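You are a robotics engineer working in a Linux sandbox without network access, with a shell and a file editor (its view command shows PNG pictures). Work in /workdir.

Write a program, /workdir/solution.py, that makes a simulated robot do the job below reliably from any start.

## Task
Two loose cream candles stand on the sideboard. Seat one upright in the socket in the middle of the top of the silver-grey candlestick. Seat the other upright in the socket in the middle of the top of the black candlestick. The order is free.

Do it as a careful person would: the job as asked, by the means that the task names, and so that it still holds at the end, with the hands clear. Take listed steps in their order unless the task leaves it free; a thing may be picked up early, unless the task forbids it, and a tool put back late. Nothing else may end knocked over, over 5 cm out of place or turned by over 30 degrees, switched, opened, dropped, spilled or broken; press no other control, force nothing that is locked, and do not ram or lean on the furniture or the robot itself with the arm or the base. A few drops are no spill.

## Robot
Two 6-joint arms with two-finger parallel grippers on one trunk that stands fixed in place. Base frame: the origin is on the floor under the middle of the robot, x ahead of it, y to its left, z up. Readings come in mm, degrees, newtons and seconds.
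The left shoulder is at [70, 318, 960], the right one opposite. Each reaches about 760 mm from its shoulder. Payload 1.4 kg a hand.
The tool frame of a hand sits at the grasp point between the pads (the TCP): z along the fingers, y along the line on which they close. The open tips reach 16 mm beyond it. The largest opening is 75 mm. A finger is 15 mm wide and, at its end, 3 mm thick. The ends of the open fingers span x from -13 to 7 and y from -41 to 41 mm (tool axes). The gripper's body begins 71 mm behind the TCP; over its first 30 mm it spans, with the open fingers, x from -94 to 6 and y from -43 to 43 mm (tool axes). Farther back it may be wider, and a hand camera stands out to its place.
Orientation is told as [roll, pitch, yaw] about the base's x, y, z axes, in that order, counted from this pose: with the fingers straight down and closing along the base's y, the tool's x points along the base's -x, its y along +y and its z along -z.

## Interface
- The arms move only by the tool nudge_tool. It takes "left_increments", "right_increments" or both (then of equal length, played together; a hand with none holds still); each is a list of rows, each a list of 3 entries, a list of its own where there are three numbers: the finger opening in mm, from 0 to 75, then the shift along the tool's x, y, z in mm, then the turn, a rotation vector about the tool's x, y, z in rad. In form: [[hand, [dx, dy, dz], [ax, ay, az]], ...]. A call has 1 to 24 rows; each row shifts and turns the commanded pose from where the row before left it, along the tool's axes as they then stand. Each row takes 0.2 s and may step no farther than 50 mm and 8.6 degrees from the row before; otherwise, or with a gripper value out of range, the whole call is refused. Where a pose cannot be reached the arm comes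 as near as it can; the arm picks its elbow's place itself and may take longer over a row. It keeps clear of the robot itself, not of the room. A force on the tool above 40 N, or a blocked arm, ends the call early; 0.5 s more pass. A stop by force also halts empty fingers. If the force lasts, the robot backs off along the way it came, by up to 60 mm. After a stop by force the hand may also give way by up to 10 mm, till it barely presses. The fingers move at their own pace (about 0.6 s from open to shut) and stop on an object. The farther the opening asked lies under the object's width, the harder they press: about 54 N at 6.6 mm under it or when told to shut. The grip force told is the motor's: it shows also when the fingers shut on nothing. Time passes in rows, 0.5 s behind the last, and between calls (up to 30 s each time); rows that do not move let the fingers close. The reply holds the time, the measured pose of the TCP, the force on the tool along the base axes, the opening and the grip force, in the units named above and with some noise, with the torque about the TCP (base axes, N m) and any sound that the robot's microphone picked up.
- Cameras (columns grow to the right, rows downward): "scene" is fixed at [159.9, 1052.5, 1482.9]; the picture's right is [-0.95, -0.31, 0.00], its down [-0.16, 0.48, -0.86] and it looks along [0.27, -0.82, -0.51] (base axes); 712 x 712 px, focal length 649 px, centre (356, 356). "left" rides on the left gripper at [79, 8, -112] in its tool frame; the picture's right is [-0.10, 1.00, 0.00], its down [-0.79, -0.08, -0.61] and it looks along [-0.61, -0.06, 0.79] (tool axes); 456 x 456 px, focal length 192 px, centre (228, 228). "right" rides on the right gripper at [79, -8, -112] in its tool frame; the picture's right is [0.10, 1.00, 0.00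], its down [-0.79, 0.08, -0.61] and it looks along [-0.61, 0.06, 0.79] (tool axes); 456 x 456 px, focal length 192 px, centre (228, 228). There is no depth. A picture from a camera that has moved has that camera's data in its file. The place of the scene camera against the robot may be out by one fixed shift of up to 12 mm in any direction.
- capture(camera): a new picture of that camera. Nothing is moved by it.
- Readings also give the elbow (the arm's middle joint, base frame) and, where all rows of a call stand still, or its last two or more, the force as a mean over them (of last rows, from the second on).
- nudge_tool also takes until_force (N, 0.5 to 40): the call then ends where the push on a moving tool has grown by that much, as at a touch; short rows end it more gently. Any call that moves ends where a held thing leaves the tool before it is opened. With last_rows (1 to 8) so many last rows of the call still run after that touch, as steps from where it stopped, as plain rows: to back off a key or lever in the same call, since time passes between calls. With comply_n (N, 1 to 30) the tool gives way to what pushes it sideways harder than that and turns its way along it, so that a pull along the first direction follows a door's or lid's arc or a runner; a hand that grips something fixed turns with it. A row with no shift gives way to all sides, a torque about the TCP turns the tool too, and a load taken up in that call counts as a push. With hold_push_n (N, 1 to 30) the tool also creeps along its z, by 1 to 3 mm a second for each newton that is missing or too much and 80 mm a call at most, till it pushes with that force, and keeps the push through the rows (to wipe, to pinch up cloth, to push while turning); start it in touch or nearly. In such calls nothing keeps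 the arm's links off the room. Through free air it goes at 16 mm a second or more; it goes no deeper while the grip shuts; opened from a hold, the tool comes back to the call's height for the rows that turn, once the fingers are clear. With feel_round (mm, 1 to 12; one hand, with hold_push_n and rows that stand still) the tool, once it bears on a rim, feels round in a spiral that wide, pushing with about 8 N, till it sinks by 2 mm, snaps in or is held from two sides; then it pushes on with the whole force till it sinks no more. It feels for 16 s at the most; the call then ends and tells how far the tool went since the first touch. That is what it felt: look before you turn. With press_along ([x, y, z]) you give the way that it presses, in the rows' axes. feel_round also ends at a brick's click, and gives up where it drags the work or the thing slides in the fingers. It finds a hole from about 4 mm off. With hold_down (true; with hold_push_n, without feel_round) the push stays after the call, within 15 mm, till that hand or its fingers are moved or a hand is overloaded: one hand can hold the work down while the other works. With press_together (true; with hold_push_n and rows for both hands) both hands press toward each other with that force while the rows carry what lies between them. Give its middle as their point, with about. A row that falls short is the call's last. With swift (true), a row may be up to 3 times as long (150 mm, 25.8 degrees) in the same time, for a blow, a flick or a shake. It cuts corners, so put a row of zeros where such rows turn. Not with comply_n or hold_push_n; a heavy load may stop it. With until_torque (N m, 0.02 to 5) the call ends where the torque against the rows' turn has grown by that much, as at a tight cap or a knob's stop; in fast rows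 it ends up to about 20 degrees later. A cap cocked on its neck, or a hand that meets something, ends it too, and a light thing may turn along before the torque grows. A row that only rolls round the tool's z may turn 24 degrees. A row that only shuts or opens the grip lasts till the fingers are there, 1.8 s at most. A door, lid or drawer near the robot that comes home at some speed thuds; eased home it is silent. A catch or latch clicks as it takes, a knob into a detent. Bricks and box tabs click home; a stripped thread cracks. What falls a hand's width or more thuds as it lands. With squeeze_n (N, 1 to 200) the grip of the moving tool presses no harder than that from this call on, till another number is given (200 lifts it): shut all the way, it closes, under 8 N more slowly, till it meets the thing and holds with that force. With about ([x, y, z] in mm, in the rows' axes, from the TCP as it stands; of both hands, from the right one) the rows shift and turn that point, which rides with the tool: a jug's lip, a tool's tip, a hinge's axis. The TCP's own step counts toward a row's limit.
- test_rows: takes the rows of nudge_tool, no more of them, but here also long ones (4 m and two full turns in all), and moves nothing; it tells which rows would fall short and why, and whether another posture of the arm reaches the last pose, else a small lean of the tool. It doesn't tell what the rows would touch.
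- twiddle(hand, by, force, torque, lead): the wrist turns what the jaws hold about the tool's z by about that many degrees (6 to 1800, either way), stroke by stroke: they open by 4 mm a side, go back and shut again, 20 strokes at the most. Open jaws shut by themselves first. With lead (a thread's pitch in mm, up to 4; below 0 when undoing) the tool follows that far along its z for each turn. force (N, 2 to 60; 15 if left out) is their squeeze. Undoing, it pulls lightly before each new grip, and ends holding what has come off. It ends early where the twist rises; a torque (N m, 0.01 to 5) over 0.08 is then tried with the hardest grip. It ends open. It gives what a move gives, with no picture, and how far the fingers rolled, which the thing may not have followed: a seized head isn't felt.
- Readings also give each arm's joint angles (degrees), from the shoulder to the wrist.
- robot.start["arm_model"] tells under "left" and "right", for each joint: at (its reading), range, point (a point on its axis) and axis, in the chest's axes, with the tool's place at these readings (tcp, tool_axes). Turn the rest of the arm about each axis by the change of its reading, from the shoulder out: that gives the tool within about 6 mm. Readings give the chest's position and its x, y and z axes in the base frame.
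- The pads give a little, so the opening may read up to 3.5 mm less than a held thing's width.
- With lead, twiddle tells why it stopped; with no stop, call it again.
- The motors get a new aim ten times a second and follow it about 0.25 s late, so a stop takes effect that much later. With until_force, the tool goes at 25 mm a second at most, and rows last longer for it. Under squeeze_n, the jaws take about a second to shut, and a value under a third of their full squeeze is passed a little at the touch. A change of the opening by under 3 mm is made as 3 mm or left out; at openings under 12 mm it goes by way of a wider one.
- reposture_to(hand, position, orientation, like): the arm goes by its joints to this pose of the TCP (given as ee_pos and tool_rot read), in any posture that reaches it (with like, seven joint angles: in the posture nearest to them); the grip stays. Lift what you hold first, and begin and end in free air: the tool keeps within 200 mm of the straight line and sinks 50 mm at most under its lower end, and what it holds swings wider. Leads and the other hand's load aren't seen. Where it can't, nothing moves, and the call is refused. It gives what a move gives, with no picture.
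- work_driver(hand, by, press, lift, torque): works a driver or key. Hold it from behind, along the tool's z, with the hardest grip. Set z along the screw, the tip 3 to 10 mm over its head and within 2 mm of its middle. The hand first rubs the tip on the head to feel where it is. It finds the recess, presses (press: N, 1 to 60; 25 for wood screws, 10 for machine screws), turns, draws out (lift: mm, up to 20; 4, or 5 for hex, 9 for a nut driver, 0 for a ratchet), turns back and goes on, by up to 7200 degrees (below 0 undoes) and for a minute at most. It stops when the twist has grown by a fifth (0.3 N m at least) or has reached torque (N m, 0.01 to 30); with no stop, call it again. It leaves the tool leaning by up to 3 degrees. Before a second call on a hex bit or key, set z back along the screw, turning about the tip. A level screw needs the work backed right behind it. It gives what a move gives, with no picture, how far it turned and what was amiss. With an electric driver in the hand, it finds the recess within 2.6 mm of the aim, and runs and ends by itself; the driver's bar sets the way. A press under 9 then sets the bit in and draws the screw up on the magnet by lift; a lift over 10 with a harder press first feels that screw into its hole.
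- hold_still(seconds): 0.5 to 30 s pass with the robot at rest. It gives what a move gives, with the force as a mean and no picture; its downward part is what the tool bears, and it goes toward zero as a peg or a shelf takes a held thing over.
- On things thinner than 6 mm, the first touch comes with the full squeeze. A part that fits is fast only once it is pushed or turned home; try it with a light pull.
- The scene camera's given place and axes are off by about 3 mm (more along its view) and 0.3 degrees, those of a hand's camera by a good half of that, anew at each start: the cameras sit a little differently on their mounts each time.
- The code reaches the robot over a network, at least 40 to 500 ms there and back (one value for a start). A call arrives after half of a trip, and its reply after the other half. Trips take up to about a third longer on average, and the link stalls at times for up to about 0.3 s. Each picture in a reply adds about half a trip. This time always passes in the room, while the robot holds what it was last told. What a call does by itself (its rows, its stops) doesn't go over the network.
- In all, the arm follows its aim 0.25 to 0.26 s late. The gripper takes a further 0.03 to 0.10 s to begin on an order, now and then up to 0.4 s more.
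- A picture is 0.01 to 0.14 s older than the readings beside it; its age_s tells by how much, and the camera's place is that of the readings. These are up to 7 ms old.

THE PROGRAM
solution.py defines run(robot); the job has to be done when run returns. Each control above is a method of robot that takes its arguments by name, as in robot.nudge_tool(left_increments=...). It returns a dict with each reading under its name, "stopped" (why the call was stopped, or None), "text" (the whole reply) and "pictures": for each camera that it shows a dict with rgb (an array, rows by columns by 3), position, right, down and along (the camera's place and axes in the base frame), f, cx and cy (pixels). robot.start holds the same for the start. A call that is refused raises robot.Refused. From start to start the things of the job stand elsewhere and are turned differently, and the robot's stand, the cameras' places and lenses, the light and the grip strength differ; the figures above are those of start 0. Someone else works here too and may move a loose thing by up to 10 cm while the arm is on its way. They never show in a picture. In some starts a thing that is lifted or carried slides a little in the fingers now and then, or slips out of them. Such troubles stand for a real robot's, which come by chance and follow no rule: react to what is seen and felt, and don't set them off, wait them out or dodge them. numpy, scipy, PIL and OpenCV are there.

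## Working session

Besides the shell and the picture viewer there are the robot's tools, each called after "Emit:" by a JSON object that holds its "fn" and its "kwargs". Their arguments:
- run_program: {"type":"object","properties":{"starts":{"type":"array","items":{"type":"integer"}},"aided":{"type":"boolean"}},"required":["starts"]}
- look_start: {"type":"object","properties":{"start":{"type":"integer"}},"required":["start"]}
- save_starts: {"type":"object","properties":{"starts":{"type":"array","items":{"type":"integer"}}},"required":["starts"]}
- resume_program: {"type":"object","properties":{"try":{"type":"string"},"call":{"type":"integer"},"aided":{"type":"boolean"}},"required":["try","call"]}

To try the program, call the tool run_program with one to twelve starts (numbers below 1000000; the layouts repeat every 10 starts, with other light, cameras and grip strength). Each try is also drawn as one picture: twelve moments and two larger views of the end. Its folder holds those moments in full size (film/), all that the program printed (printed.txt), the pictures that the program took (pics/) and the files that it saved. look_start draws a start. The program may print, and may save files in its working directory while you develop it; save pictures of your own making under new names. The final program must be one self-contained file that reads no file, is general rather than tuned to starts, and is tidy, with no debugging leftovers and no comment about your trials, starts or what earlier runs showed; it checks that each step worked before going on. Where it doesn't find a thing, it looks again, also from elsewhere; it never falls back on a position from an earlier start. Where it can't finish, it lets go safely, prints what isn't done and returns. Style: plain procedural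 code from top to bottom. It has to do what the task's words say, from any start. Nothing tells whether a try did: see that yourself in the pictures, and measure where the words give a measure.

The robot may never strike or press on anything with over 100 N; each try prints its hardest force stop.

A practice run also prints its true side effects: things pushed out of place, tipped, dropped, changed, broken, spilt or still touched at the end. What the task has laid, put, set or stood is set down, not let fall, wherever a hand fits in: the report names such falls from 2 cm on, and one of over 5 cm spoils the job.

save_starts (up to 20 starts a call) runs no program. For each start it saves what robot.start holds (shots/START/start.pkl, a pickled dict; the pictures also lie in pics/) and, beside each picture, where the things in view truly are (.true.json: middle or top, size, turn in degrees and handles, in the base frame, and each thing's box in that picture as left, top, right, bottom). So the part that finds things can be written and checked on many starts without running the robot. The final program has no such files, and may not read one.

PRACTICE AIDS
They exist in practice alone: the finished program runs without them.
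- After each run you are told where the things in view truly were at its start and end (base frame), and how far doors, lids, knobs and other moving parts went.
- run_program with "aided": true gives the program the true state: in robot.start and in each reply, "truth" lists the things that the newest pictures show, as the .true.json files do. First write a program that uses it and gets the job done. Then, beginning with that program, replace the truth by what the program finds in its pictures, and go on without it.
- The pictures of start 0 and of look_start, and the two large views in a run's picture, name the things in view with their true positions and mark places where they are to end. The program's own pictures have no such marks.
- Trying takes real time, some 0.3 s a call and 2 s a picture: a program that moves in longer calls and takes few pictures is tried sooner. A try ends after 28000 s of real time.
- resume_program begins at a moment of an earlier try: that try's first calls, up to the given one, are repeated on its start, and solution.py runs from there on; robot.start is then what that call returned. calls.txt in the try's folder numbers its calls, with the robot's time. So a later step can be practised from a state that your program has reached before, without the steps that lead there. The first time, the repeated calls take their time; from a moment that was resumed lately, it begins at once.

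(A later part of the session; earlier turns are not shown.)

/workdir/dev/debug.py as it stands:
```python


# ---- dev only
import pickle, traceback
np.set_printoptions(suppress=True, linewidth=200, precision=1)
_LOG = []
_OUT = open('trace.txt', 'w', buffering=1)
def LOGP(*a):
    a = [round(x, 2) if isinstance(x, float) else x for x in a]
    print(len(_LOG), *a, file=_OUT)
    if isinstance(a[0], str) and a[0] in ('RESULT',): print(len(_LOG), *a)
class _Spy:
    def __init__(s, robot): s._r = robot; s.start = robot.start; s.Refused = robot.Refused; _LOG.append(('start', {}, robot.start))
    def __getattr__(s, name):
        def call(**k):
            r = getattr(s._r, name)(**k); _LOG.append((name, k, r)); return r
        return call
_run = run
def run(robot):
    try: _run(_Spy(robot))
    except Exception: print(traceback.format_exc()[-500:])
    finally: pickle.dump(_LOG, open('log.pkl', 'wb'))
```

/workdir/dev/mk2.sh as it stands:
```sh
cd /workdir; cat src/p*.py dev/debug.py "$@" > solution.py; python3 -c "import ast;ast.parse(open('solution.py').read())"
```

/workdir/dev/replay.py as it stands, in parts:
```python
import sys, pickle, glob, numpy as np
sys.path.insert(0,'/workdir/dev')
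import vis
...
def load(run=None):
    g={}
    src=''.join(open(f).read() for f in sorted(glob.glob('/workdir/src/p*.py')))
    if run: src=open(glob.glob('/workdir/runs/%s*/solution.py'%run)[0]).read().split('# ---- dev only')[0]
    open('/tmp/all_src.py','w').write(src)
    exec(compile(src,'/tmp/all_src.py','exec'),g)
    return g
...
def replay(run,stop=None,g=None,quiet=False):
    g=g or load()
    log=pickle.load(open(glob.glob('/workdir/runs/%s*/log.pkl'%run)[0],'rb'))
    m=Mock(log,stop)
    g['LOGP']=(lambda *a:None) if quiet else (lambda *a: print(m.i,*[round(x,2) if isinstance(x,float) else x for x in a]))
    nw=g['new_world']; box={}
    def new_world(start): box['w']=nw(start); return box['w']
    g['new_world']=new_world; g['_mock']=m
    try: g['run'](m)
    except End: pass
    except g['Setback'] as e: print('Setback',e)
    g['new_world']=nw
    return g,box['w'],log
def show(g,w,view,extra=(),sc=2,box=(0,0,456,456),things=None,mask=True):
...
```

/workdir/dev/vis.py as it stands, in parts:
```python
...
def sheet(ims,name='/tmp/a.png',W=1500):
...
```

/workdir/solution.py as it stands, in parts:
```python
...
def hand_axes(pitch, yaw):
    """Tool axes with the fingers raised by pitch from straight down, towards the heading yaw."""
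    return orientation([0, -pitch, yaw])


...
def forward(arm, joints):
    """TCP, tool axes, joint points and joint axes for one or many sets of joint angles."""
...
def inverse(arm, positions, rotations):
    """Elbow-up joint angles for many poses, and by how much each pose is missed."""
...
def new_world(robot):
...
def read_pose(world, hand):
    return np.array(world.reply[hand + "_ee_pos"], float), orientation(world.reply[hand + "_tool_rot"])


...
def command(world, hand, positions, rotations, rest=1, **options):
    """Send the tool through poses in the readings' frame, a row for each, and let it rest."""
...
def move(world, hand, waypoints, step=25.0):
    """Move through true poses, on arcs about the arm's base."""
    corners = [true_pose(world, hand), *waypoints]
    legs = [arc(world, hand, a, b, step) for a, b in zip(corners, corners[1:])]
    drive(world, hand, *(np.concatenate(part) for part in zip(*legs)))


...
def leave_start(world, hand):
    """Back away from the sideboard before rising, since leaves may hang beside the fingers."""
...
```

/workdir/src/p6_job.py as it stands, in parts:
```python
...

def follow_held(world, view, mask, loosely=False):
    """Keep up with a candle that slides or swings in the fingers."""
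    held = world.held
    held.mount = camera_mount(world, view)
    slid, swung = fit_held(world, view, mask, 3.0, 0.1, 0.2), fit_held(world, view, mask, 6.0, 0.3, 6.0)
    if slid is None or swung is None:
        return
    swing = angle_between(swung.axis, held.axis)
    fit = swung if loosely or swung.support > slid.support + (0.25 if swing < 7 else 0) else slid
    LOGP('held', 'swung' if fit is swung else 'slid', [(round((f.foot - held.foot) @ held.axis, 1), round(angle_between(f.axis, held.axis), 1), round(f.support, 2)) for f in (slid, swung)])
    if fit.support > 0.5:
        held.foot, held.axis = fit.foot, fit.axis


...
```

Emit:
{"fn": "run_program", "kwargs": {"starts": [67,68,65,78,77,71,72,73]}}

```text
start 67: the program ran to its end; ended at 119 s after 98 calls; force stops 0; side effects: none; picture: runs/014_start67/film.png
truly, at the start (base frame, mm): candle middle [619.0, 291.0, 917.0], turned -53.0 degrees; candlestick middle [664.0, 382.0, 948.0], turned -39.0 degrees; candle middle [549.0, 28.0, 917.0], turned 89.0 degrees; candlestick middle [635.0, -39.0, 973.0], turned -72.0 degrees; potted orchid middle [611.0, -333.0, 1053.0], turned -90.0 degrees; sideboard top drawer middle [563.0, -300.0, 651.0], slid to 0.0 (shut 0.0, open 300.0)
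truly, at the end (base frame, mm): candle middle [664.0, 382.0, 1038.0], turned -46.0 degrees; candlestick middle [664.0, 382.0, 948.0], turned -39.0 degrees; candle middle [634.0, -39.0, 1088.0], turned 80.0 degrees; candlestick middle [635.0, -39.0, 973.0], turned -72.0 degrees; potted orchid middle [611.0, -333.0, 1053.0], turned -90.0 degrees
truly, parts that move: sideboard top drawer slides from 0 (shut) to 300 (open) mm: 0 at the start, 0 to 0 on the way, 0 at the end
56 RESULT silver [  1.3  -0.2 -14.9]
93 RESULT black [  1.9   0.1 -14.9]

start 68: the program ran to its end; ended at 231 s after 150 calls; force stops 0; side effects: none; picture: runs/014_start68/film.png
truly, at the start (base frame, mm): candle middle [360.0, 42.0, 917.0], turned 174.0 degrees; candlestick middle [706.0, 200.0, 948.0], turned 62.0 degrees; candle middle [453.0, -223.0, 917.0], turned 27.0 degrees; candlestick middle [535.0, -106.0, 973.0], turned 95.0 degrees; potted orchid middle [561.0, -468.0, 1053.0], turned -90.0 degrees; sideboard top drawer middle [513.0, -250.0, 651.0], slid to 0.0 (shut 0.0, open 300.0)
truly, at the end (base frame, mm): candle middle [706.0, 201.0, 1038.0], turned -166.0 degrees; candlestick middle [706.0, 200.0, 948.0], turned 62.0 degrees; candle middle [535.0, -106.0, 1088.0], turned 42.0 degrees; candlestick middle [535.0, -106.0, 973.0], turned 95.0 degrees; potted orchid middle [561.0, -468.0, 1053.0], turned -90.0 degrees
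truly, parts that move: sideboard top drawer slides from 0 (shut) to 300 (open) mm: 0 at the start, 0 to 0 on the way, 0 at the end
52 RESULT silver [ 2.9  0.4 -0.1]
70 RESULT silver [ 3.5 -0.4 -0.4]
90 RESULT silver [ -0.7   0.4 -14.3]
125 RESULT black [ 2.5  0.6 -0.9]
145 RESULT black [ -1.7   0.2 -15.7]

start 65: the program ran to its end; ended at 122 s after 99 calls; force stops 0; side effects: none; picture: runs/014_start65/film.png
truly, at the start (base frame, mm): candle middle [414.0, 108.0, 917.0], turned -14.0 degrees; candlestick middle [617.0, 29.0, 948.0], turned 177.0 degrees; candle middle [355.0, -163.0, 917.0], turned 145.0 degrees; candlestick middle [536.0, -126.0, 973.0], turned -124.0 degrees; potted orchid middle [511.0, -514.0, 1053.0], turned -90.0 degrees; candle middle [470.0, -700.0, 1017.0], turned -90.0 degrees; candlestick middle [470.0, -700.0, 938.0], turned -90.0 degrees; round ornament middle [500.0, 650.0, 965.0], turned -90.0 degrees
truly, at the end (base frame, mm): candle middle [617.0, 30.0, 1038.0], turned -8.0 degrees; candlestick middle [617.0, 29.0, 948.0], turned 177.0 degrees; candle middle [537.0, -126.0, 1088.0], turned 135.0 degrees; candlestick middle [536.0, -126.0, 973.0], turned -124.0 degrees; potted orchid middle [511.0, -514.0, 1053.0], turned -90.0 degrees
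truly, parts that move: sideboard top drawer slides from 0 (shut) to 300 (open) mm: 0 at the start, 0 to 0 on the way, 0 at the end
55 RESULT silver [  1.7  -0.1 -10.1]
94 RESULT black [  0.6   0.2 -15.5]

start 78: the program ran to its end; ended at 276 s after 251 calls; force stops 0; side effects: none; picture: runs/014_start78/film.png
truly, at the start (base frame, mm): candle middle [360.0, 42.0, 917.0], turned 174.0 degrees; candlestick middle [706.0, 200.0, 948.0], turned 62.0 degrees; candle middle [453.0, -223.0, 917.0], turned 27.0 degrees; candlestick middle [535.0, -106.0, 973.0], turned 95.0 degrees; potted orchid middle [561.0, -468.0, 1053.0], turned -90.0 degrees; sideboard top drawer middle [513.0, -250.0, 651.0], slid to 0.0 (shut 0.0, open 300.0); candlestick middle [520.0, -650.0, 938.0], turned -90.0 degrees; candle middle [520.0, -650.0, 1017.0], turned -90.0 degrees
truly, at the end (base frame, mm): candle middle [704.0, 201.0, 1038.0], turned -163.0 degrees; candlestick middle [705.0, 201.0, 948.0], turned 62.0 degrees; candle middle [535.0, -105.0, 1088.0], turned 42.0 degrees; candlestick middle [535.0, -106.0, 973.0], turned 95.0 degrees; potted orchid middle [561.0, -468.0, 1053.0], turned -90.0 degrees; candle middle [520.0, -650.0, 1017.0], turned -90.0 degrees
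truly, parts that move: sideboard top drawer slides from 0 (shut) to 300 (open) mm: 0 at the start, 0 to 0 on the way, 0 at the end
48 RESULT silver [0.2 0.5 6.5]
65 RESULT silver [2.3 1.1 0.7]
82 RESULT silver [1.5 0.1 0.5]
99 RESULT silver [1.2 0.4 1.1]
Setback: the candle did not go into the silver-grey candlestick
158 RESULT silver [0.7 0.2 1.7]
175 RESULT silver [1.7 0.6 0. ]
189 RESULT silver [-0.1 -0.3  3.8]
209 RESULT silver [  1.4   0.1 -14.3]
246 RESULT black [ -0.8   0.2 -14.5]

start 77: the program ran to its end; ended at 151 s after 98 calls; force stops 0; side effects: none; picture: runs/014_start77/film.png
truly, at the start (base frame, mm): candle middle [619.0, 291.0, 917.0], turned -53.0 degrees; candlestick middle [664.0, 382.0, 948.0], turned -39.0 degrees; candle middle [549.0, 28.0, 917.0], turned 89.0 degrees; candlestick middle [635.0, -39.0, 973.0], turned -72.0 degrees; potted orchid middle [611.0, -333.0, 1053.0], turned -90.0 degrees; sideboard top drawer middle [563.0, -300.0, 651.0], slid to 0.0 (shut 0.0, open 300.0)
truly, at the end (base frame, mm): candle middle [664.0, 382.0, 1038.0], turned -46.0 degrees; candlestick middle [664.0, 382.0, 948.0], turned -39.0 degrees; candle middle [636.0, -39.0, 1088.0], turned 87.0 degrees; candlestick middle [635.0, -39.0, 973.0], turned -72.0 degrees; potted orchid middle [611.0, -333.0, 1053.0], turned -90.0 degrees
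truly, parts that move: sideboard top drawer slides from 0 (shut) to 300 (open) mm: 0 at the start, 0 to 0 on the way, 0 at the end
54 RESULT silver [  1.2   0.  -14.9]
93 RESULT black [  3.8  -0.1 -15.3]

start 71: the program ran to its end; ended at 117 s after 96 calls; force stops 0; side effects: none; picture: runs/014_start71/film.png
truly, at the start (base frame, mm): candle middle [500.0, 86.0, 917.0], turned -108.0 degrees; candlestick middle [399.0, 141.0, 948.0], turned 63.0 degrees; candle middle [405.0, 18.0, 917.0], turned 63.0 degrees; candlestick middle [566.0, -164.0, 973.0], turned -140.0 degrees; potted orchid middle [462.0, -426.0, 1053.0], turned -90.0 degrees; sideboard top drawer middle [513.0, -250.0, 651.0], slid to 0.0 (shut 0.0, open 300.0); candlestick middle [520.0, -650.0, 938.0], turned -90.0 degrees; candle middle [520.0, -650.0, 1017.0], turned -90.0 degrees
truly, at the end (base frame, mm): candle middle [399.0, 140.0, 1038.0], turned -98.0 degrees; candlestick middle [399.0, 141.0, 948.0], turned 63.0 degrees; candle middle [566.0, -164.0, 1088.0], turned 32.0 degrees; candlestick middle [566.0, -164.0, 973.0], turned -140.0 degrees; potted orchid middle [462.0, -426.0, 1053.0], turned -90.0 degrees; candle middle [520.0, -650.0, 1017.0], turned -90.0 degrees
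truly, parts that move: sideboard top drawer slides from 0 (shut) to 300 (open) mm: 0 at the start, 0 to 0 on the way, 0 at the end
54 RESULT black [  2.1   0.2 -14.7]
91 RESULT silver [ -0.   -0.2 -15. ]

start 72: the program ran to its end; ended at 119 s after 97 calls; force stops 0; side effects: none; picture: runs/014_start72/film.png
truly, at the start (base frame, mm): candle middle [443.0, 335.0, 917.0], turned 113.0 degrees; candlestick middle [552.0, 185.0, 948.0], turned -166.0 degrees; candle middle [458.0, 177.0, 917.0], turned -99.0 degrees; candlestick middle [455.0, 79.0, 973.0], turned 100.0 degrees; potted orchid middle [561.0, -295.0, 1053.0], turned -90.0 degrees; sideboard top drawer middle [513.0, -200.0, 651.0], slid to 0.0 (shut 0.0, open 300.0); round ornament middle [550.0, 750.0, 965.0], turned -90.0 degrees; candlestick middle [520.0, -600.0, 938.0], turned -90.0 degrees; candle middle [520.0, -600.0, 1017.0], turned -90.0 degrees
truly, at the end (base frame, mm): candle middle [553.0, 185.0, 1038.0], turned 97.0 degrees; candlestick middle [552.0, 185.0, 948.0], turned -166.0 degrees; candle middle [455.0, 78.0, 1088.0], turned -110.0 degrees; candlestick middle [455.0, 79.0, 973.0], turned 100.0 degrees; potted orchid middle [561.0, -295.0, 1053.0], turned -90.0 degrees; candle middle [520.0, -600.0, 1017.0], turned -90.0 degrees
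truly, parts that move: sideboard top drawer slides from 0 (shut) to 300 (open) mm: 0 at the start, 0 to 0 on the way, 0 at the end
55 RESULT silver [  0.7  -0.2 -11.7]
92 RESULT black [  0.1   0.3 -14.5]

start 73: the program ran to its end; ended at 145 s after 96 calls; force stops 0; side effects: none; picture: runs/014_start73/film.png
truly, at the start (base frame, mm): candle middle [425.0, 211.0, 917.0], turned 6.0 degrees; candlestick middle [498.0, 293.0, 948.0], turned 96.0 degrees; candle middle [391.0, -33.0, 917.0], turned -146.0 degrees; candlestick middle [490.0, -46.0, 973.0], turned 139.0 degrees; potted orchid middle [463.0, -426.0, 1053.0], turned -90.0 degrees; sideboard top drawer middle [513.0, -250.0, 651.0], slid to 0.0 (shut 0.0, open 300.0); candlestick middle [520.0, -650.0, 938.0], turned -90.0 degrees; candle middle [520.0, -650.0, 1017.0], turned -90.0 degrees
truly, at the end (base frame, mm): candle middle [498.0, 293.0, 1038.0], turned 19.0 degrees; candlestick middle [498.0, 293.0, 948.0], turned 96.0 degrees; candle middle [491.0, -45.0, 1088.0], turned -155.0 degrees; candlestick middle [490.0, -46.0, 973.0], turned 139.0 degrees; potted orchid middle [463.0, -426.0, 1053.0], turned -90.0 degrees; candle middle [520.0, -650.0, 1017.0], turned -90.0 degrees
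truly, parts that move: sideboard top drawer slides from 0 (shut) to 300 (open) mm: 0 at the start, 0 to 0 on the way, 0 at the end
54 RESULT silver [  0.8  -0.6 -15.6]
91 RESULT black [  0.7   0.  -14.9]
```

```bash
cd /workdir; cut -c1-150 runs/014_start78/trace.txt | sed -n '2p;8,62p'
```

```text
21 JOB left silver [354.9  44.1 879.9] [57.7 -0.  23.3] -40.94 -8.59 5.62
31 lifted 20 [57.8 -0.8 23.1] [-0.9  0.  -0.4] [-0.   0.1 -0.1] [ 0.  -0.   0.1] 0.91
33 see [('black', None, -1, 0.0), ('candle', None, 0, 0.0), ('silver', True, -1, 0.0)]
33 held slid [(np.float64(-0.1), np.float64(0.1), np.float64(0.89)), (np.float64(-0.0), np.float64(0.6), np.float64(0.89))]
35 held slid [(np.float64(-0.2), np.float64(0.1), np.float64(1.0)), (np.float64(-0.3), np.float64(1.2), np.float64(1.0))]
35 look True [-2.4 -1.6 24.6] [14.6 -0.5]
36     [ 8 23 15] [-2.1 -1.  -3.1 -0.7] [-0.3 -0.4 -1.  -0.8 -0.   0.7  0.4  0.5]
37     [ 8 16 15] [ 0.3 -0.6 -2.2 -0.1] [-0.3 -0.4 -1.  -0.7 -0.   0.6  0.3  0.5]
38 held slid [(np.float64(0.0), np.float64(0.1), np.float64(1.0)), (np.float64(-0.0), np.float64(1.1), np.float64(1.0))]
38 look True [ 9.3 -0.1 14. ] [15.   0.1]
39     [ 7 10 15] [ 0.5 -0.5 -3.7 -0.4] [-0.3 -0.6 -1.  -0.8 -0.   0.6  0.4  0.5]
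40 held slid [(np.float64(0.1), np.float64(0.1), np.float64(1.0)), (np.float64(0.0), np.float64(1.0), np.float64(1.0))]
40 look True [7.3 0.2 4.9] [14.4  0.2]
41     [ 6  6 15] [-0.5 -0.3 -4.7 -0.7] [-0.3 -0.7 -1.  -1.  -0.   0.6  0.4  0.5]
42     [ 5  3 15] [ 0.1  0.2 -2.4 -0.3] [-0.3 -0.8 -1.  -1.  -0.   0.6  0.5  0.5]
43     [ 4.   0.5 15. ] [ 0.4  0.6 -0.5 -0.1] [-0.3 -0.8 -1.  -1.  -0.   0.6  0.5  0.5]
44     [ 2.  -0.5 15. ] [ 0.8 -0.  -0.9  0.1] [-0.3 -0.8 -1.  -1.  -0.   0.6  0.5  0.5]
45     [ 0.  -1.5 15. ] [2.3 0.  0.9 0.7] [-0.3 -0.8 -1.  -1.  -0.   0.6  0.5  0.5]
46     [-2.  -2.5 14. ] [ 1.7 -0.4  2.6  0.5] [-0.3 -0.8 -1.  -1.  -0.   0.6  0.5  0.5]
47     [-2 -3 12] [2.3 0.6 9.3 1.1] [-0.3 -0.8 -1.  -1.  -0.   0.6  0.5  0.5]
48 held slid [(np.float64(-0.1), np.float64(0.1), np.float64(1.0)), (np.float64(-0.2), np.float64(1.1), np.float64(1.0))]
48 RESULT silver [0.2 0.5 6.5]
50     [ 8 23 20] [ 0.7  0.1 -1.  -0.2] [-0.3 -1.  -0.7 -1.1 -0.   0.6  0.6  0.3]
51     [ 8 16 20] [ 0.3  1.  -1.6  0.1] [-0.3 -1.  -0.7 -0.9 -0.   0.6  0.4  0.3]
52 held slid [(np.float64(0.1), np.float64(0.1), np.float64(0.99)), (np.float64(0.0), np.float64(1.4), np.float64(1.0))]
52 look True [ 8.4  0.9 15.7] [20.3  0.2]
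53     [ 7 10 20] [-0.   0.3  1.   0.2] [-0.3 -1.  -0.7 -0.8  0.   0.6  0.4  0.3]
54 held slid [(np.float64(0.0), np.float64(0.1), np.float64(0.99)), (np.float64(-0.0), np.float64(1.2), np.float64(1.0))]
54 look True [ 7.4  0.1 10.8] [20.3 -0. ]
55     [ 6  6 20] [ 1.  -0.   2.4  0.3] [-0.3 -1.  -0.7 -0.8 -0.   0.6  0.5  0.3]
56     [ 5  3 20] [ 0.1  0.3 -0.5  0. ] [-0.3 -1.  -0.7 -0.8 -0.   0.6  0.5  0.3]
57     [ 3.   1.5 20. ] [ 0.5  0.  -0.4 -0.1] [-0.3 -1.  -0.7 -0.8 -0.   0.6  0.5  0.3]
58     [ 1.   0.5 20. ] [0.8 0.  1.9 0.5] [-0.3 -1.  -0.7 -0.8 -0.   0.6  0.5  0.3]
59     [-1.  -0.5 18. ] [ 2.2 -0.4  4.8  1. ] [-0.3 -1.  -0.7 -0.8 -0.   0.6  0.5  0.3]
60     [-2.  -1.5 15. ] [0.2 0.6 4.2 0.4] [-0.3 -1.  -0.7 -0.8 -0.   0.6  0.5  0.3]
61     [-2.  -2.5 12.5] [1.7 0.1 5.2 0.7] [-0.3 -1.  -0.7 -0.8 -0.   0.6  0.5  0.3]
62     [-1.5 -3.5 10. ] [2.6 0.3 5.9 1. ] [-0.3 -1.  -0.7 -0.8 -0.   0.6  0.5  0.3]
63     [-1.  -4.7  7.5] [2.5 1.1 6.2 0.9] [-0.3 -1.  -0.7 -0.8 -0.   0.6  0.5  0.3]
64     [-0.5 -6.5  5. ] [3.  0.6 7.4 1.2] [-0.3 -1.  -0.7 -0.8 -0.   0.6  0.5  0.3]
65 held slid [(np.float64(0.1), np.float64(0.1), np.float64(1.0)), (np.float64(0.1), np.float64(1.9), np.float64(1.0))]
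65 RESULT silver [2.3 1.1 0.7]
67     [ 8 23 15] [ 0.5 -0.2 -2.9 -0.4] [-0.3 -1.1 -0.5 -0.8 -0.   0.5  0.6  0.1]
68     [ 8 16 15] [0.5 0.8 2.2 0.1] [-0.2 -1.1 -0.5 -0.9  0.   0.5  0.7  0.1]
69 held swung [(np.float64(-0.2), np.float64(0.1), np.float64(1.0)), (np.float64(-0.2), np.float64(0.8), np.float64(1.0))]
69 look True [ 9.7  0.8 17.7] [16.  0.]
70     [ 7 10 15] [-1.   0.3 -4.4 -0.4] [-0.2 -1.1 -0.5 -0.9  0.   0.5  0.5  0.1]
71 held slid [(np.float64(0.1), np.float64(0.1), np.float64(1.0)), (np.float64(0.0), np.float64(0.5), np.float64(1.0))]
71 look True [5.9 0.5 5.8] [14.6 -0.1]
72     [ 6  6 15] [0.4 0.3 0.7 0.3] [-0.2 -1.1 -0.5 -0.8  0.   0.5  0.4  0.1]
73     [ 5  3 15] [0.4 0.5 1.1 0.2] [-0.2 -1.1 -0.5 -0.7  0.   0.5  0.5  0.1]
74     [ 4.   0.5 15. ] [-0.2  0.1  0.2  0.1] [-0.2 -1.1 -0.5 -0.7  0.   0.5  0.5  0.1]
75     [ 2.  -0.5 15. ] [1.2 0.5 2.7 0.6] [-0.2 -1.1 -0.5 -0.7  0.   0.5  0.5  0.1]
76     [ 0.  -1.5 15. ] [ 2.1 -0.3  3.5  0.6] [-0.2 -1.1 -0.5 -0.7  0.   0.5  0.5  0.1]
77     [-2.  -2.5 14. ] [2.6 0.1 4.8 1.1] [-0.2 -1.1 -0.5 -0.7  0.   0.5  0.5  0.1]
78     [-2 -3 12] [1.5 0.5 6.4 0.8] [-0.2 -1.1 -0.5 -0.7  0.   0.5  0.5  0.1]
79     [-1.5 -3.5 10. ] [1.5 0.3 5.  1. ] [-0.2 -1.1 -0.5 -0.7  0.   0.5  0.5  0.1]
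```

```bash
cd /workdir && cut -c1-150 runs/014_start68/trace.txt | grep -v see | sed -n '2p;6,75p' | cut -c1-110
```

```text
21 JOB left silver [354.4  44.1 878.6] [57.7 -0.  23.3] -41.0 -8.48 5.63
33 held slid [(np.float64(-9.2), np.float64(0.2), np.float64(0.72)), (np.float64(-12.2), np.float64(1.1), np.f
35 held slid [(np.float64(-3.0), np.float64(0.3), np.float64(0.97)), (np.float64(-3.1), np.float64(0.9), np.fl
35 look True [-7.7 -0.6 25. ] [15. -0.]
36     [ 8 23 15] [-1.7 -0.4 -5.  -0.8] [-0.2 -0.4 -0.8 -0.5  0.   0.6  0.2  0.4]
37     [ 8 16 15] [ 0.2  0.  -0.4  0. ] [-0.2 -0.4 -0.8 -0.5  0.   0.6  0.2  0.4]
38 held slid [(np.float64(0.0), np.float64(0.2), np.float64(0.97)), (np.float64(-0.0), np.float64(0.9), np.flo
38 look True [ 8.6 -0.3 15.3] [15.  -0.3]
39     [ 7 10 15] [-0.1 -0.1 -3.8 -0.4] [-0.2 -0.5 -0.8 -0.5  0.   0.6  0.2  0.4]
40 held slid [(np.float64(0.0), np.float64(0.1), np.float64(0.96)), (np.float64(-0.0), np.float64(0.8), np.flo
40 look True [7.2 0.2 6.1] [14.8 -0.3]
41     [ 6  6 15] [-0.6  0.2 -4.8 -0.4] [-0.2 -0.6 -0.8 -0.5  0.   0.6  0.1  0.4]
42     [ 5  3 15] [ 0.4 -0.  -1.8 -0.5] [-0.2 -0.7 -0.8 -0.7  0.1  0.6  0.3  0.4]
43     [ 4.   0.5 15. ] [ 0.9  0.1  0.2 -0.1] [-0.2 -0.7 -0.8 -0.7  0.1  0.6  0.3  0.4]
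44     [ 2.  -0.5 15. ] [ 0.6  0.1  0.5 -0.2] [-0.2 -0.7 -0.8 -0.7  0.1  0.6  0.3  0.4]
45     [ 0.  -1.5 15. ] [1.5 0.1 1.  0.1] [-0.2 -0.7 -0.8 -0.7  0.1  0.6  0.3  0.4]
46     [-2.  -2.5 14. ] [1.5 0.6 1.2 0.4] [-0.2 -0.7 -0.8 -0.7  0.1  0.6  0.3  0.4]
47     [-2 -3 12] [ 1.1 -0.5  4.4  0.8] [-0.2 -0.7 -0.8 -0.7  0.1  0.6  0.3  0.4]
48     [-1.5 -3.5 10. ] [ 0.9 -0.7  3.8  0.7] [-0.2 -0.7 -0.8 -0.7  0.1  0.6  0.3  0.4]
49     [-1.  -4.7  7.5] [0.9 0.6 4.8 0.5] [-0.2 -0.7 -0.8 -0.7  0.1  0.6  0.3  0.4]
50     [-0.5 -6.5  5. ] [1.6 0.3 6.4 0.8] [-0.2 -0.7 -0.8 -0.7  0.1  0.6  0.3  0.4]
51     [ 0.  -9.   2.5] [2.8 0.4 8.8 1.3] [-0.2 -0.7 -0.8 -0.7  0.1  0.6  0.3  0.4]
52 held slid [(np.float64(-0.0), np.float64(0.1), np.float64(0.98)), (np.float64(-0.1), np.float64(1.1), np.fl
52 RESULT silver [ 2.9  0.4 -0.1]
54     [ 8 23 20] [1.4 1.  0.3 0. ] [-0.1 -0.9 -0.8 -0.8  0.1  0.6  0.5  0.4]
55     [ 8 16 20] [ 0.1  1.  -1.2 -0.2] [-0.1 -0.9 -0.8 -0.9  0.1  0.6  0.6  0.4]
56 held slid [(np.float64(-0.1), np.float64(0.2), np.float64(0.97)), (np.float64(-0.1), np.float64(1.1), np.fl
56 look True [ 8.4  1.2 15. ] [20.  -0.1]
57     [ 7 10 20] [0.1 0.5 0.5 0. ] [-0.1 -0.9 -0.8 -0.9  0.1  0.6  0.6  0.4]
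58 held slid [(np.float64(-0.0), np.float64(0.2), np.float64(0.96)), (np.float64(-0.1), np.float64(0.8), np.fl
58 look True [ 7.8  1.5 10.1] [20.1  0.1]
59     [ 6  6 20] [-0.2  0.5 -1.9 -0.2] [-0.1 -0.9 -0.8 -0.9  0.2  0.6  0.6  0.4]
60     [ 5  3 20] [ 0.1  0.8 -0.8 -0.1] [-0.1 -1.  -0.8 -1.   0.2  0.6  0.6  0.4]
61     [ 3.   1.5 20. ] [0.6 0.1 0.5 0.2] [-0.1 -1.  -0.8 -1.   0.2  0.6  0.6  0.4]
62     [ 1.   0.5 20. ] [1.3 0.1 1.8 0.5] [-0.1 -1.  -0.8 -1.   0.2  0.6  0.6  0.4]
63     [-1.  -0.5 18. ] [ 1.6 -0.   3.6  0.7] [-0.1 -1.  -0.8 -1.   0.2  0.6  0.6  0.4]
64     [-2.  -1.5 15. ] [1.4 0.4 3.6 0.5] [-0.1 -1.  -0.8 -1.   0.2  0.6  0.6  0.4]
65     [-2.  -2.5 12.5] [ 1.6 -0.1  4.   0.6] [-0.1 -1.  -0.8 -1.   0.2  0.6  0.6  0.4]
66     [-1.5 -3.5 10. ] [2.1 0.1 4.9 0.9] [-0.1 -1.  -0.8 -1.   0.2  0.6  0.6  0.4]
67     [-1.  -4.7  7.5] [1.4 1.3 4.7 0.6] [-0.1 -1.  -0.8 -1.   0.2  0.6  0.6  0.4]
68     [-0.5 -6.5  5. ] [2.9 0.3 6.4 1.2] [-0.1 -1.  -0.8 -1.   0.2  0.6  0.6  0.4]
69     [ 0.  -9.   2.5] [3.4 0.  8.4 1.2] [-0.1 -1.  -0.8 -1.   0.2  0.6  0.6  0.4]
70 held slid [(np.float64(0.0), np.float64(0.1), np.float64(0.98)), (np.float64(-0.2), np.float64(1.7), np.flo
70 RESULT silver [ 3.5 -0.4 -0.4]
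72     [ 8 23 15] [ 0.1 -0.5 -1.  -0. ] [-0.1 -1.  -0.7 -0.9  0.2  0.6  0.5  0.4]
73     [ 8 16 15] [ 1.2  0.2 -0.9  0.4] [-0.1 -1.  -0.7 -0.7  0.2  0.6  0.4  0.4]
74 held swung [(np.float64(0.0), np.float64(0.1), np.float64(1.0)), (np.float64(0.0), np.float64(0.5), np.floa
74 look True [ 9.5  0.9 15.6] [15.8 -0.1]
75     [ 7 10 15] [-1.5  0.3 -3.3 -0.7] [-0.1 -1.  -0.7 -0.7  0.2  0.6  0.4  0.2]
76 held slid [(np.float64(-0.0), np.float64(0.0), np.float64(1.0)), (np.float64(-0.0), np.float64(0.1), np.flo
76 look True [5.1 1.5 6.1] [14.2  0.1]
77     [ 6  6 15] [-0.3  0.2 -0.8 -0.1] [-0.1 -1.  -0.7 -0.7  0.2  0.6  0.4  0.2]
78     [ 5  3 15] [ 0.   0.6 -0.4 -0. ] [-0.1 -1.  -0.7 -0.7  0.2  0.6  0.4  0.2]
79     [ 4.   0.5 15. ] [0.1 0.6 0.1 0.1] [-0.1 -1.  -0.7 -0.7  0.2  0.6  0.4  0.2]
80     [ 2.  -0.5 15. ] [ 0.1  0.4 -0.1  0. ] [-0.1 -1.  -0.7 -0.7  0.2  0.6  0.4  0.2]
81     [ 0.  -1.5 15. ] [1.2 0.5 0.9 0.4] [-0.1 -1.  -0.7 -0.7  0.2  0.6  0.4  0.2]
82     [-2.  -2.5 14. ] [ 1.9 -0.5  2.9  0.7] [-0.1 -1.  -0.7 -0.7  0.2  0.6  0.4  0.2]
83     [-2 -3 12] [1.9 0.9 3.3 0.5] [-0.1 -1.  -0.7 -0.7  0.2  0.6  0.4  0.2]
84     [-1.5 -3.5 10. ] [ 1.4 -0.1  3.   0.7] [-0.1 -1.  -0.7 -0.7  0.2  0.6  0.4  0.2]
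85     [-1.  -4.7  7.5] [1.1 0.3 1.4 0.3] [-0.1 -1.  -0.7 -0.7  0.2  0.6  0.4  0.2]
86     [-0.5 -6.5  5. ] [ 0.8 -0.1  0.5  0.3] [-0.1 -1.  -0.7 -0.7  0.2  0.6  0.4  0.2]
87     [ 0.  -9.   2.5] [0.4 0.4 1.9 0.1] [-0.1 -1.  -0.7 -0.7  0.2  0.6  0.4  0.2]
88     [  0 -12   0] [0.4 0.4 2.  0.3] [-0.1 -1.  -0.7 -0.7  0.2  0.6  0.4  0.2]
89     [  0.  -15.5   0. ] [-0.6  0.8  1.8  0. ] [-0.1 -1.  -0.7 -0.7  0.2  0.6  0.4  0.2]
90 held slid [(np.float64(0.0), np.float64(0.0), np.float64(0.99)), (np.float64(-0.3), np.float64(3.0), np.flo
90 RESULT silver [ -0.7   0.4 -14.3]
94 JOB right black [ 447.6 -220.2  878.2] [32.2 -0.  27. ] 11.64 22.88 0.72
100 grasp err [-0.7 -0.4 -1. ]
102 lifted 0 [35.8 -0.1 25.2] [-0.8  0.  -0.6] [1.6 0.6 0.1] [1.3 0.1 0.1] 0.92
104 lifted 20 [35.4  1.5 24.9] [-0.8  0.  -0.6] [ 0.1 -0.2  1.3] [-0.2 -0.1 -1.6] 0.9
106 held slid [(np.float64(-0.0), np.float64(0.2), np.float64(0.99)), (np.float64(-0.0), np.float64(1.2), np.f
```

```bash
cd /workdir && sed -i 's/g=g or load()/g=g or load(run)/' dev/replay.py && cat > /tmp/t5.py <<'E'
import sys; sys.path.insert(0,'/workdir/dev')
from replay import *
ims=[]
def grab(run,stops):
    g=load(run); fh=g['follow_held']
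    def follow(w,v,mask,*a):
        fh(w,v,mask,*a)
        if g['_mock'].i in stops: ims.append(show(g,w,v,extra=[('candle',w.held.foot,w.held.axis)],sc=4,box=(180,10,270,150),mask=False))
    g['follow_held']=follow
    replay(run,max(stops)+1,g,True)
grab('014_start78',[40,48,65,82])
grab('014_start68',[40,52,70,90])
vis.sheet(ims)
E
python3 /tmp/t5.py
```

```text
(no output)
```

View /tmp/a.png

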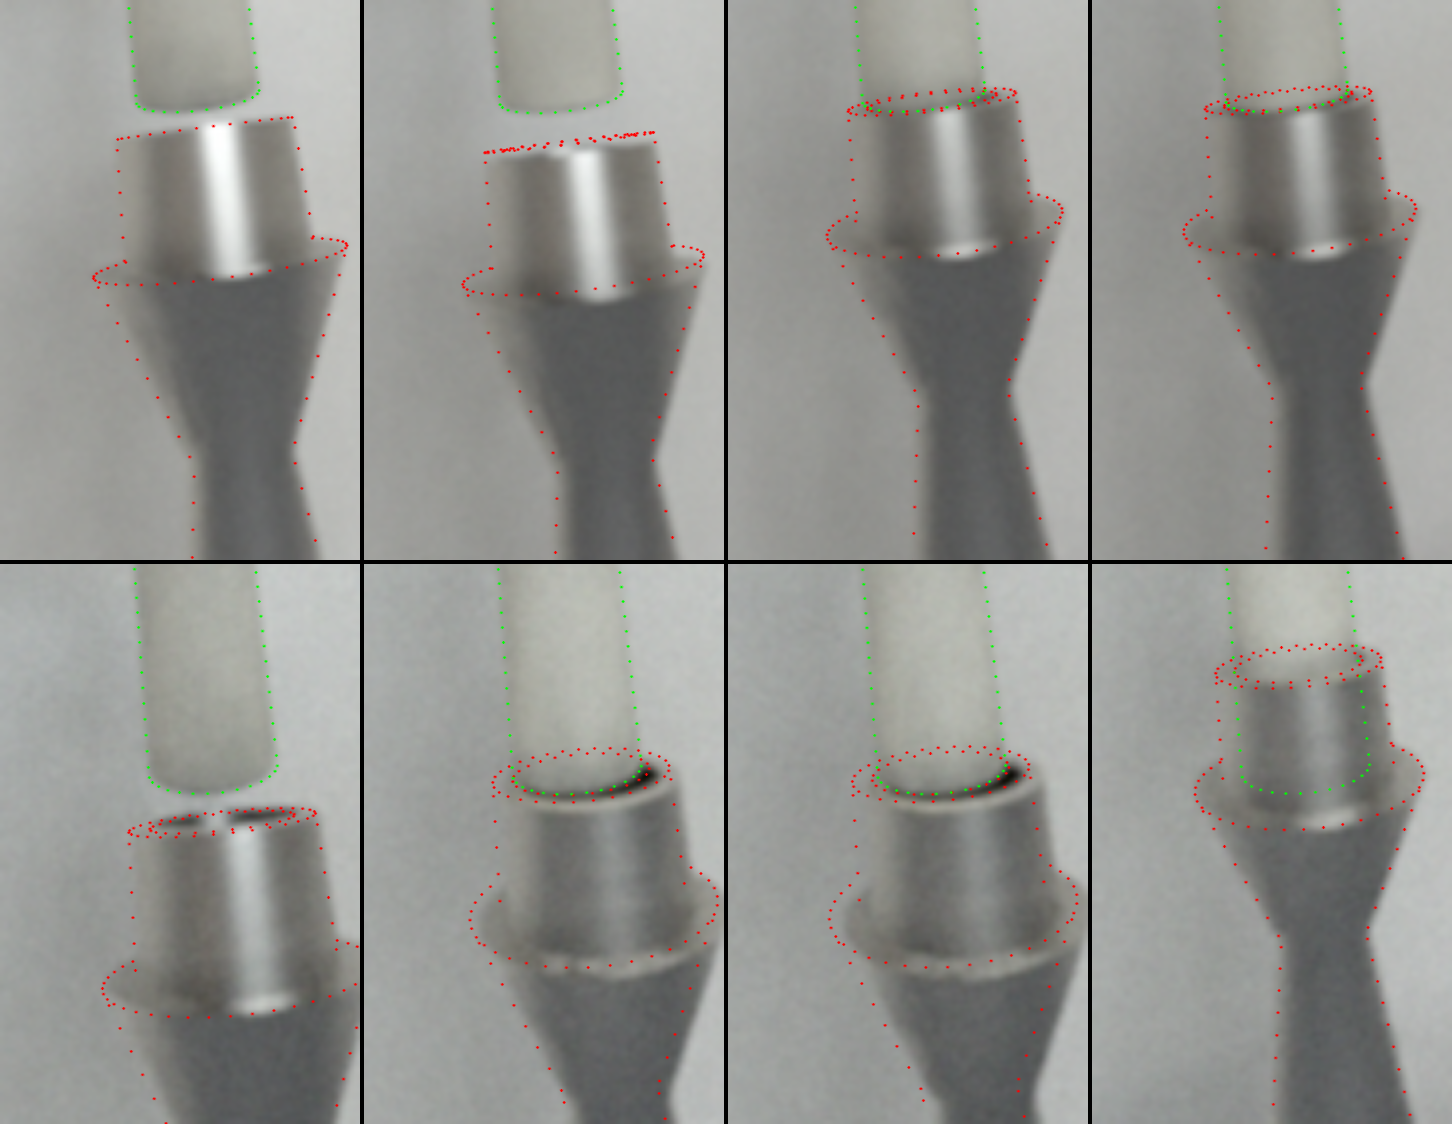

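```bash
cd /workdir && cat > /tmp/t8.py <<'E'
import sys; sys.path.insert(0,'/workdir/dev')
from replay import *
g=load()
np.set_printoptions(precision=2,sign=' ',floatmode='fixed')
run,a,b=sys.argv[1],int(sys.argv[2]),int(sys.argv[3])
log=pickle.load(open('/workdir/runs/%s/log.pkl'%run,'rb'))
st=log[0][2]
arm={h:g['read_arm_model'](st,h) for h in('left','right')}
aim={h:(np.array(st[h+'_ee_pos'],float),g['orientation'](st[h+'_tool_rot'])) for h in('left','right')}
prev=st
for i,(n,k,r) in enumerate(log):
    if n!='nudge_tool': continue
    for h in aim:
        if h+'_increments' in k:
            p,R=aim[h]
            for o,d,t in k[h+'_increments']: p=p+R@np.array(d); R=R@g['turn'](np.array(t))
            aim[h]=p,R
            if a<=i+1<=b:
                rd=lambda r:(np.array(r[h+'_ee_pos'],float),g['orientation'](r[h+'_tool_rot']))
                P=[aim[h],rd(prev),rd(r)]
                q=np.degrees(g['inverse'](arm[h],np.array([x[0] for x in P]),np.array([x[1] for x in P]))[0])
                print(i+1,len(k[h+'_increments']),'q',np.array(r[h+'_joint angles'])[[1,3,4]],'cmd-q0',(q[0]-q[1])[1:4],'moved',(q[2]-q[1])[1:4],'lag',(q[0]-q[2])[1:4],'F',np.array(r[h+'_contact_force'])[[0,2]], round(r['clock']-prev['clock'],1))
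    prev=r
E
python3 /tmp/t8.py 014_start78 34 82
```

```text
34 12 q [ 27.90  80.60 -14.20] cmd-q0 [  6.37  18.45 -57.64] moved [  5.76  17.99 -56.67] lag [ 0.60  0.46 -0.97] F [ 0.70  2.20] 3.3
36 2 q [ 30.20  77.90 -13.30] cmd-q0 [ 3.03 -3.76  0.86] moved [ 2.26 -2.72  0.83] lag [ 0.77 -1.04  0.03] F [-5.40 -2.50] 1.1
37 2 q [ 30.70  79.10 -15.60] cmd-q0 [ 0.96  1.59 -2.98] moved [ 0.43  1.30 -2.32] lag [ 0.53  0.29 -0.66] F [ 0.10  0.50] 1.0
39 2 q [ 30.60  80.60 -16.50] cmd-q0 [-0.89  1.90 -1.84] moved [-0.06  1.45 -1.00] lag [-0.83  0.45 -0.84] F [ 6.40  0.50] 1.2
41 2 q [ 30.30  81.80 -17.30] cmd-q0 [-1.19  1.65 -2.07] moved [-0.27  1.16 -0.79] lag [-0.92  0.49 -1.28] F [ 5.80  0.30] 1.1
42 2 q [ 30.10  82.70 -18.60] cmd-q0 [-1.18  1.43 -2.23] moved [-0.23  0.93 -1.12] lag [-0.95  0.50 -1.11] F [ 5.70  0.40] 1.0
43 2 q [ 29.90  83.40 -19.20] cmd-q0 [-1.18  1.32 -1.83] moved [-0.22  0.65 -0.61] lag [-0.96  0.67 -1.21] F [ 4.90 -0.10] 1.0
44 2 q [ 29.50  84.50 -20.10] cmd-q0 [-1.37  1.53 -1.66] moved [-0.37  1.13 -0.97] lag [-1.00  0.41 -0.69] F [ 4.90  0.20] 1.0
45 2 q [ 29.10  85.40 -21.30] cmd-q0 [-1.41  1.26 -1.13] moved [-0.34  0.93 -1.18] lag [-1.07  0.34  0.05] F [ 6.30  0.30] 1.0
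46 2 q [ 28.90  84.40 -18.90] cmd-q0 [-1.14 -1.77  3.33] moved [-0.21 -1.06  2.47] lag [-0.92 -0.71  0.86] F [ 1.20 -2.90] 1.0
47 2 q [ 29.40  80.80 -14.30] cmd-q0 [ 1.37 -3.85  5.15] moved [ 0.50 -3.57  4.48] lag [ 0.88 -0.28  0.68] F [-5.50 -0.50] 1.0
49 3 q [ 29.30  78.00 -11.00] cmd-q0 [-1.07 -3.21  3.00] moved [-0.13 -2.84  3.38] lag [-0.94 -0.37 -0.38] F [ 2.40 -0.10] 1.3
50 2 q [ 28.50  85.30 -24.50] cmd-q0 [ -1.86   8.10 -14.87] moved [ -0.76   7.33 -13.58] lag [-1.10  0.77 -1.29] F [ 6.30 -0.10] 1.0
51 2 q [ 28.70  87.00 -26.70] cmd-q0 [ 0.71  2.06 -2.86] moved [ 0.19  1.81 -2.31] lag [ 0.53  0.25 -0.55] F [-2.60  1.20] 1.0
53 2 q [ 28.70  88.10 -27.80] cmd-q0 [ 0.16  1.46 -1.68] moved [-0.07  1.11 -0.96] lag [ 0.22  0.35 -0.72] F [ 0.80  2.30] 1.2
55 2 q [ 28.70  88.60 -28.20] cmd-q0 [-0.10  1.17 -1.25] moved [ 0.03  0.48 -0.47] lag [-0.13  0.69 -0.78] F [ 1.90  1.00] 1.1
56 2 q [ 28.60  89.80 -29.00] cmd-q0 [-1.04  1.58 -1.48] moved [-0.04  1.14 -0.82] lag [-1.00  0.44 -0.66] F [ 6.50 -0.10] 1.0
57 2 q [ 28.40  90.40 -29.40] cmd-q0 [-1.36  1.29 -1.14] moved [-0.25  0.61 -0.26] lag [-1.11  0.68 -0.89] F [ 6.00  0.50] 1.0
58 2 q [ 27.80  91.50 -30.50] cmd-q0 [-1.48  1.48 -1.31] moved [-0.53  1.14 -1.22] lag [-0.95  0.34 -0.09] F [ 5.50 -1.20] 1.0
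59 2 q [ 27.90  89.40 -26.80] cmd-q0 [-0.26 -2.74  4.81] moved [ 0.02 -2.14  3.69] lag [-0.29 -0.60  1.12] F [-1.00 -1.80] 1.0
60 2 q [ 28.20  85.60 -20.00] cmd-q0 [ 1.23 -4.44  7.31] moved [ 0.35 -3.81  6.98] lag [ 0.88 -0.62  0.33] F [-8.90 -2.50] 0.9
61 2 q [ 29.50  81.50 -14.80] cmd-q0 [ 1.88 -4.40  5.60] moved [ 1.20 -4.01  5.02] lag [ 0.69 -0.39  0.58] F [-5.30 -1.80] 1.0
62 2 q [ 30.80  77.50 -10.00] cmd-q0 [ 2.09 -4.72  6.00] moved [ 1.42 -4.24  5.03] lag [ 0.67 -0.48  0.98] F [-4.50 -0.90] 1.0
63 2 q [32.60 72.40 -4.00] cmd-q0 [ 2.36 -5.17  6.48] moved [ 1.73 -4.95  5.84] lag [ 0.64 -0.22  0.63] F [-10.40  -3.30] 1.0
64 2 q [ 34.50  67.60   1.10] cmd-q0 [ 2.67 -5.28  6.16] moved [ 1.91 -4.89  5.17] lag [ 0.76 -0.39  0.99] F [-6.30 -1.10] 0.9
66 4 q [ 35.20  62.00   5.90] cmd-q0 [ 0.93 -5.18  4.40] moved [ 0.64 -5.31  4.66] lag [ 0.29  0.12 -0.26] F [-11.20  -4.90] 1.6
67 3 q [ 30.50  77.40 -13.20] cmd-q0 [ -5.99  15.93 -19.99] moved [ -4.67  15.21 -19.01] lag [-1.32  0.71 -0.98] F [ 5.90  1.20] 1.2
68 2 q [ 30.30  78.60 -14.70] cmd-q0 [-1.31  2.18 -2.59] moved [-0.20  1.22 -1.51] lag [-1.11  0.95 -1.08] F [ 6.20  1.50] 1.0
70 2 q [ 30.30  79.80 -14.50] cmd-q0 [-0.34  1.49  0.31] moved [ 0.05  1.30  0.04] lag [-0.39  0.18  0.27] F [ 4.40  0.20] 1.2
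72 2 q [ 30.10  80.80 -15.90] cmd-q0 [-1.29  1.14 -1.82] moved [-0.22  0.83 -1.31] lag [-1.07  0.31 -0.51] F [ 5.00 -0.20] 1.2
73 2 q [ 30.00  81.40 -16.30] cmd-q0 [-1.19  1.13 -1.10] moved [-0.11  0.64 -0.43] lag [-1.08  0.49 -0.67] F [ 5.90  0.50] 1.0
74 2 q [ 29.80  82.40 -17.10] cmd-q0 [-1.23  1.32 -1.29] moved [-0.21  1.01 -0.70] lag [-1.01  0.31 -0.59] F [ 6.10  2.00] 0.9
75 2 q [ 29.40  83.20 -18.10] cmd-q0 [-1.44  1.19 -1.04] moved [-0.40  0.76 -0.87] lag [-1.04  0.42 -0.17] F [ 5.80  0.30] 1.0
76 2 q [ 29.10  83.60 -18.10] cmd-q0 [-1.46  1.30  0.25] moved [-0.25  0.42 -0.17] lag [-1.22  0.88  0.43] F [ 6.40  0.40] 1.0
77 2 q [ 29.00  83.30 -17.10] cmd-q0 [-1.25 -0.81  2.18] moved [-0.15 -0.34  1.00] lag [-1.10 -0.47  1.18] F [-0.90 -1.90] 1.0
78 2 q [ 29.70  79.60 -11.90] cmd-q0 [ 1.39 -3.72  5.50] moved [ 0.73 -3.63  5.23] lag [ 0.67 -0.09  0.27] F [-6.10 -0.80] 1.0
79 2 q [30.80 76.70 -8.40] cmd-q0 [ 1.88 -3.75  4.72] moved [ 1.07 -2.86  3.50] lag [ 0.81 -0.89  1.22] F [-3.20 -0.50] 1.0
80 2 q [32.80 71.10 -1.80] cmd-q0 [ 2.60 -5.72  6.76] moved [ 2.01 -5.69  6.58] lag [ 0.59 -0.03  0.18] F [-6.30 -1.70] 1.0
81 2 q [ 34.70  66.40   3.00] cmd-q0 [ 2.73 -5.26  5.77] moved [ 2.00 -4.87  4.88] lag [ 0.73 -0.39  0.89] F [-7.00 -2.50] 0.9
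```

```bash
cd /workdir && cat > dev/e8.py <<'E'
def _exp(robot):
    world=new_world(robot); hand='left'
    leave_start(world,hand)
    move(world,hand,[(np.array([400,290,1150.]),hand_axes(60,-8)),(np.array([680,240,1115.]),hand_axes(82,-8))])
    arm=world.arm[hand]
    def ik(p): return inverse(arm,p[0][None],p[1][None])[0][0]
    q=ik(world.aim[hand]); out=[]
    steps=[(-.3,1.1,-.9)]*7+[(1,-3.5,4.5)]*4+[(-1.9,6.3,-11.7)]
    for rep in range(3):
      for mode,(rows,rest) in enumerate([(1,1),(3,1),(6,1),(1,4)]):
        for j,s in enumerate(steps):
            d=np.radians([0,*s,0,0])
            qs=q+d*np.arange(1,rows+1)[:,None]/rows; q=qs[-1]
            tcp,ax=forward(arm,qs)[:2]
            command(world,hand,tcp,ax,rest)
            lag=np.degrees(q-ik(read_pose(world,hand)))
            out.append((rep,mode,j,*lag,*(read_pose(world,hand)[0]-world.aim[hand][0])))
    np.save('exp.npy',np.array(out))
def run(robot):
    try: _exp(robot)
    except Exception: print(traceback.format_exc()[-500:])
E
cp solution.py /tmp/sol014.py; sh dev/mk2.sh dev/e8.py
```

```text
(no output)
```

Emit:
{"fn": "run_program", "kwargs": {"starts": [70], "aided": true}}

```text
start 70: the program ran to its end; ended at 231 s after 147 calls; force stops 0; side effects: none; picture: runs/015_start70/film.png
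truly, at the start (base frame, mm): candle middle [441.0, 383.0, 917.0], turned -172.0 degrees; candlestick middle [561.0, 437.0, 948.0], turned -1.0 degrees; candle middle [559.0, 186.0, 917.0], turned -32.0 degrees; candlestick middle [452.0, 77.0, 973.0], turned 82.0 degrees; potted orchid middle [561.0, -270.0, 1053.0], turned -90.0 degrees; sideboard top drawer middle [513.0, -250.0, 651.0], slid to 0.0 (shut 0.0, open 300.0); round ornament middle [550.0, 700.0, 965.0], turned -90.0 degrees
truly, at the end (base frame, mm): candle middle [441.0, 383.0, 917.0], turned -172.0 degrees; candlestick middle [561.0, 437.0, 948.0], turned -1.0 degrees; candle middle [559.0, 186.0, 917.0], turned -32.0 degrees; candlestick middle [452.0, 77.0, 973.0], turned 82.0 degrees; potted orchid middle [561.0, -270.0, 1053.0], turned -90.0 degrees; sideboard top drawer middle [513.0, -250.0, 651.0], slid to 0.0 (shut 0.0, open 300.0)
truly, parts that move: sideboard top drawer slides from 0 (shut) to 300 (open) mm: 0 at the start, 0 to 0 on the way, 0 at the end
```

```bash
cd /workdir && python3 - <<'E'
import numpy as np,glob
np.set_printoptions(precision=2,suppress=True,linewidth=200,sign=' ',floatmode='fixed')
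A=np.load(sorted(glob.glob('runs/015*/exp.npy'))[0]).reshape(3,4,12,-1)
for m in range(4):
    print('mode',m)
    for name,sl in (('small',slice(2,7)),('big',slice(8,11))):
        B=A[:,m,sl].reshape(-1,12); print(' ',name,'lag',B[:,4:7].mean(0),'sd',B[:,4:7].std(0),'xyz sd',B[:,9:].std(0))
print(A[0,1,:,4:7].T); print(A[1,1,:,4:7].T); print(A[1,2,:,4:7].T)
E
```

```text
mode 0
  small lag [-0.95  0.95 -0.93] sd [ 0.18  0.33  0.36] xyz sd [ 0.52  0.64  1.68]
  big lag [ 0.80 -0.45  0.49] sd [ 0.13  0.25  0.28] xyz sd [ 0.30  0.61  2.00]
mode 1
  small lag [-0.89  0.72 -0.83] sd [ 0.10  0.37  0.40] xyz sd [ 0.38  0.56  1.68]
  big lag [ 0.76 -0.45  0.40] sd [ 0.10  0.37  0.30] xyz sd [ 0.35  0.49  1.46]
mode 2
  small lag [-0.84  0.93 -1.07] sd [ 0.09  0.26  0.36] xyz sd [ 0.30  0.34  1.37]
  big lag [ 0.82 -0.35  0.38] sd [ 0.08  0.38  0.20] xyz sd [ 0.47  0.53  1.87]
mode 3
  small lag [-0.91  1.11 -1.06] sd [ 0.10  0.36  0.39] xyz sd [ 0.38  0.39  1.39]
  big lag [ 0.87 -0.30  0.35] sd [ 0.07  0.38  0.33] xyz sd [ 0.27  0.39  2.01]
[[-0.94 -1.01 -0.93 -0.86 -1.04 -0.92 -0.88  0.13  0.70  0.89  0.84 -1.05]
 [ 0.66  0.83  0.29  0.18  0.50  0.53  0.65 -0.87 -0.62 -0.88 -1.08  0.33]
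 [-0.92 -1.02 -0.26 -0.32 -0.57 -0.81 -0.98  0.74  0.52  0.68  0.93 -0.69]]
[[-0.83 -0.97 -0.68 -0.81 -0.98 -1.02 -0.93  0.05  0.71  0.71  0.64 -1.19]
 [ 0.86  1.27  0.19  0.69  0.72  0.83  0.88 -0.43 -0.36 -0.49 -0.04  0.84]
 [-1.13 -1.40 -0.31 -0.69 -0.74 -0.92 -1.16  0.58  0.25  0.58 -0.11 -1.15]]
[[-1.07 -1.20 -0.81 -0.77 -0.80 -0.82 -0.88  0.16  0.83  0.95  0.75 -0.95]
 [ 0.90  1.33  0.69  0.67  0.86  1.24  0.85 -0.67 -0.47 -0.42 -0.33  1.16]
 [-0.93 -1.33 -0.69 -0.71 -1.06 -1.53 -0.78  0.50  0.44  0.36  0.37 -1.21]]
```

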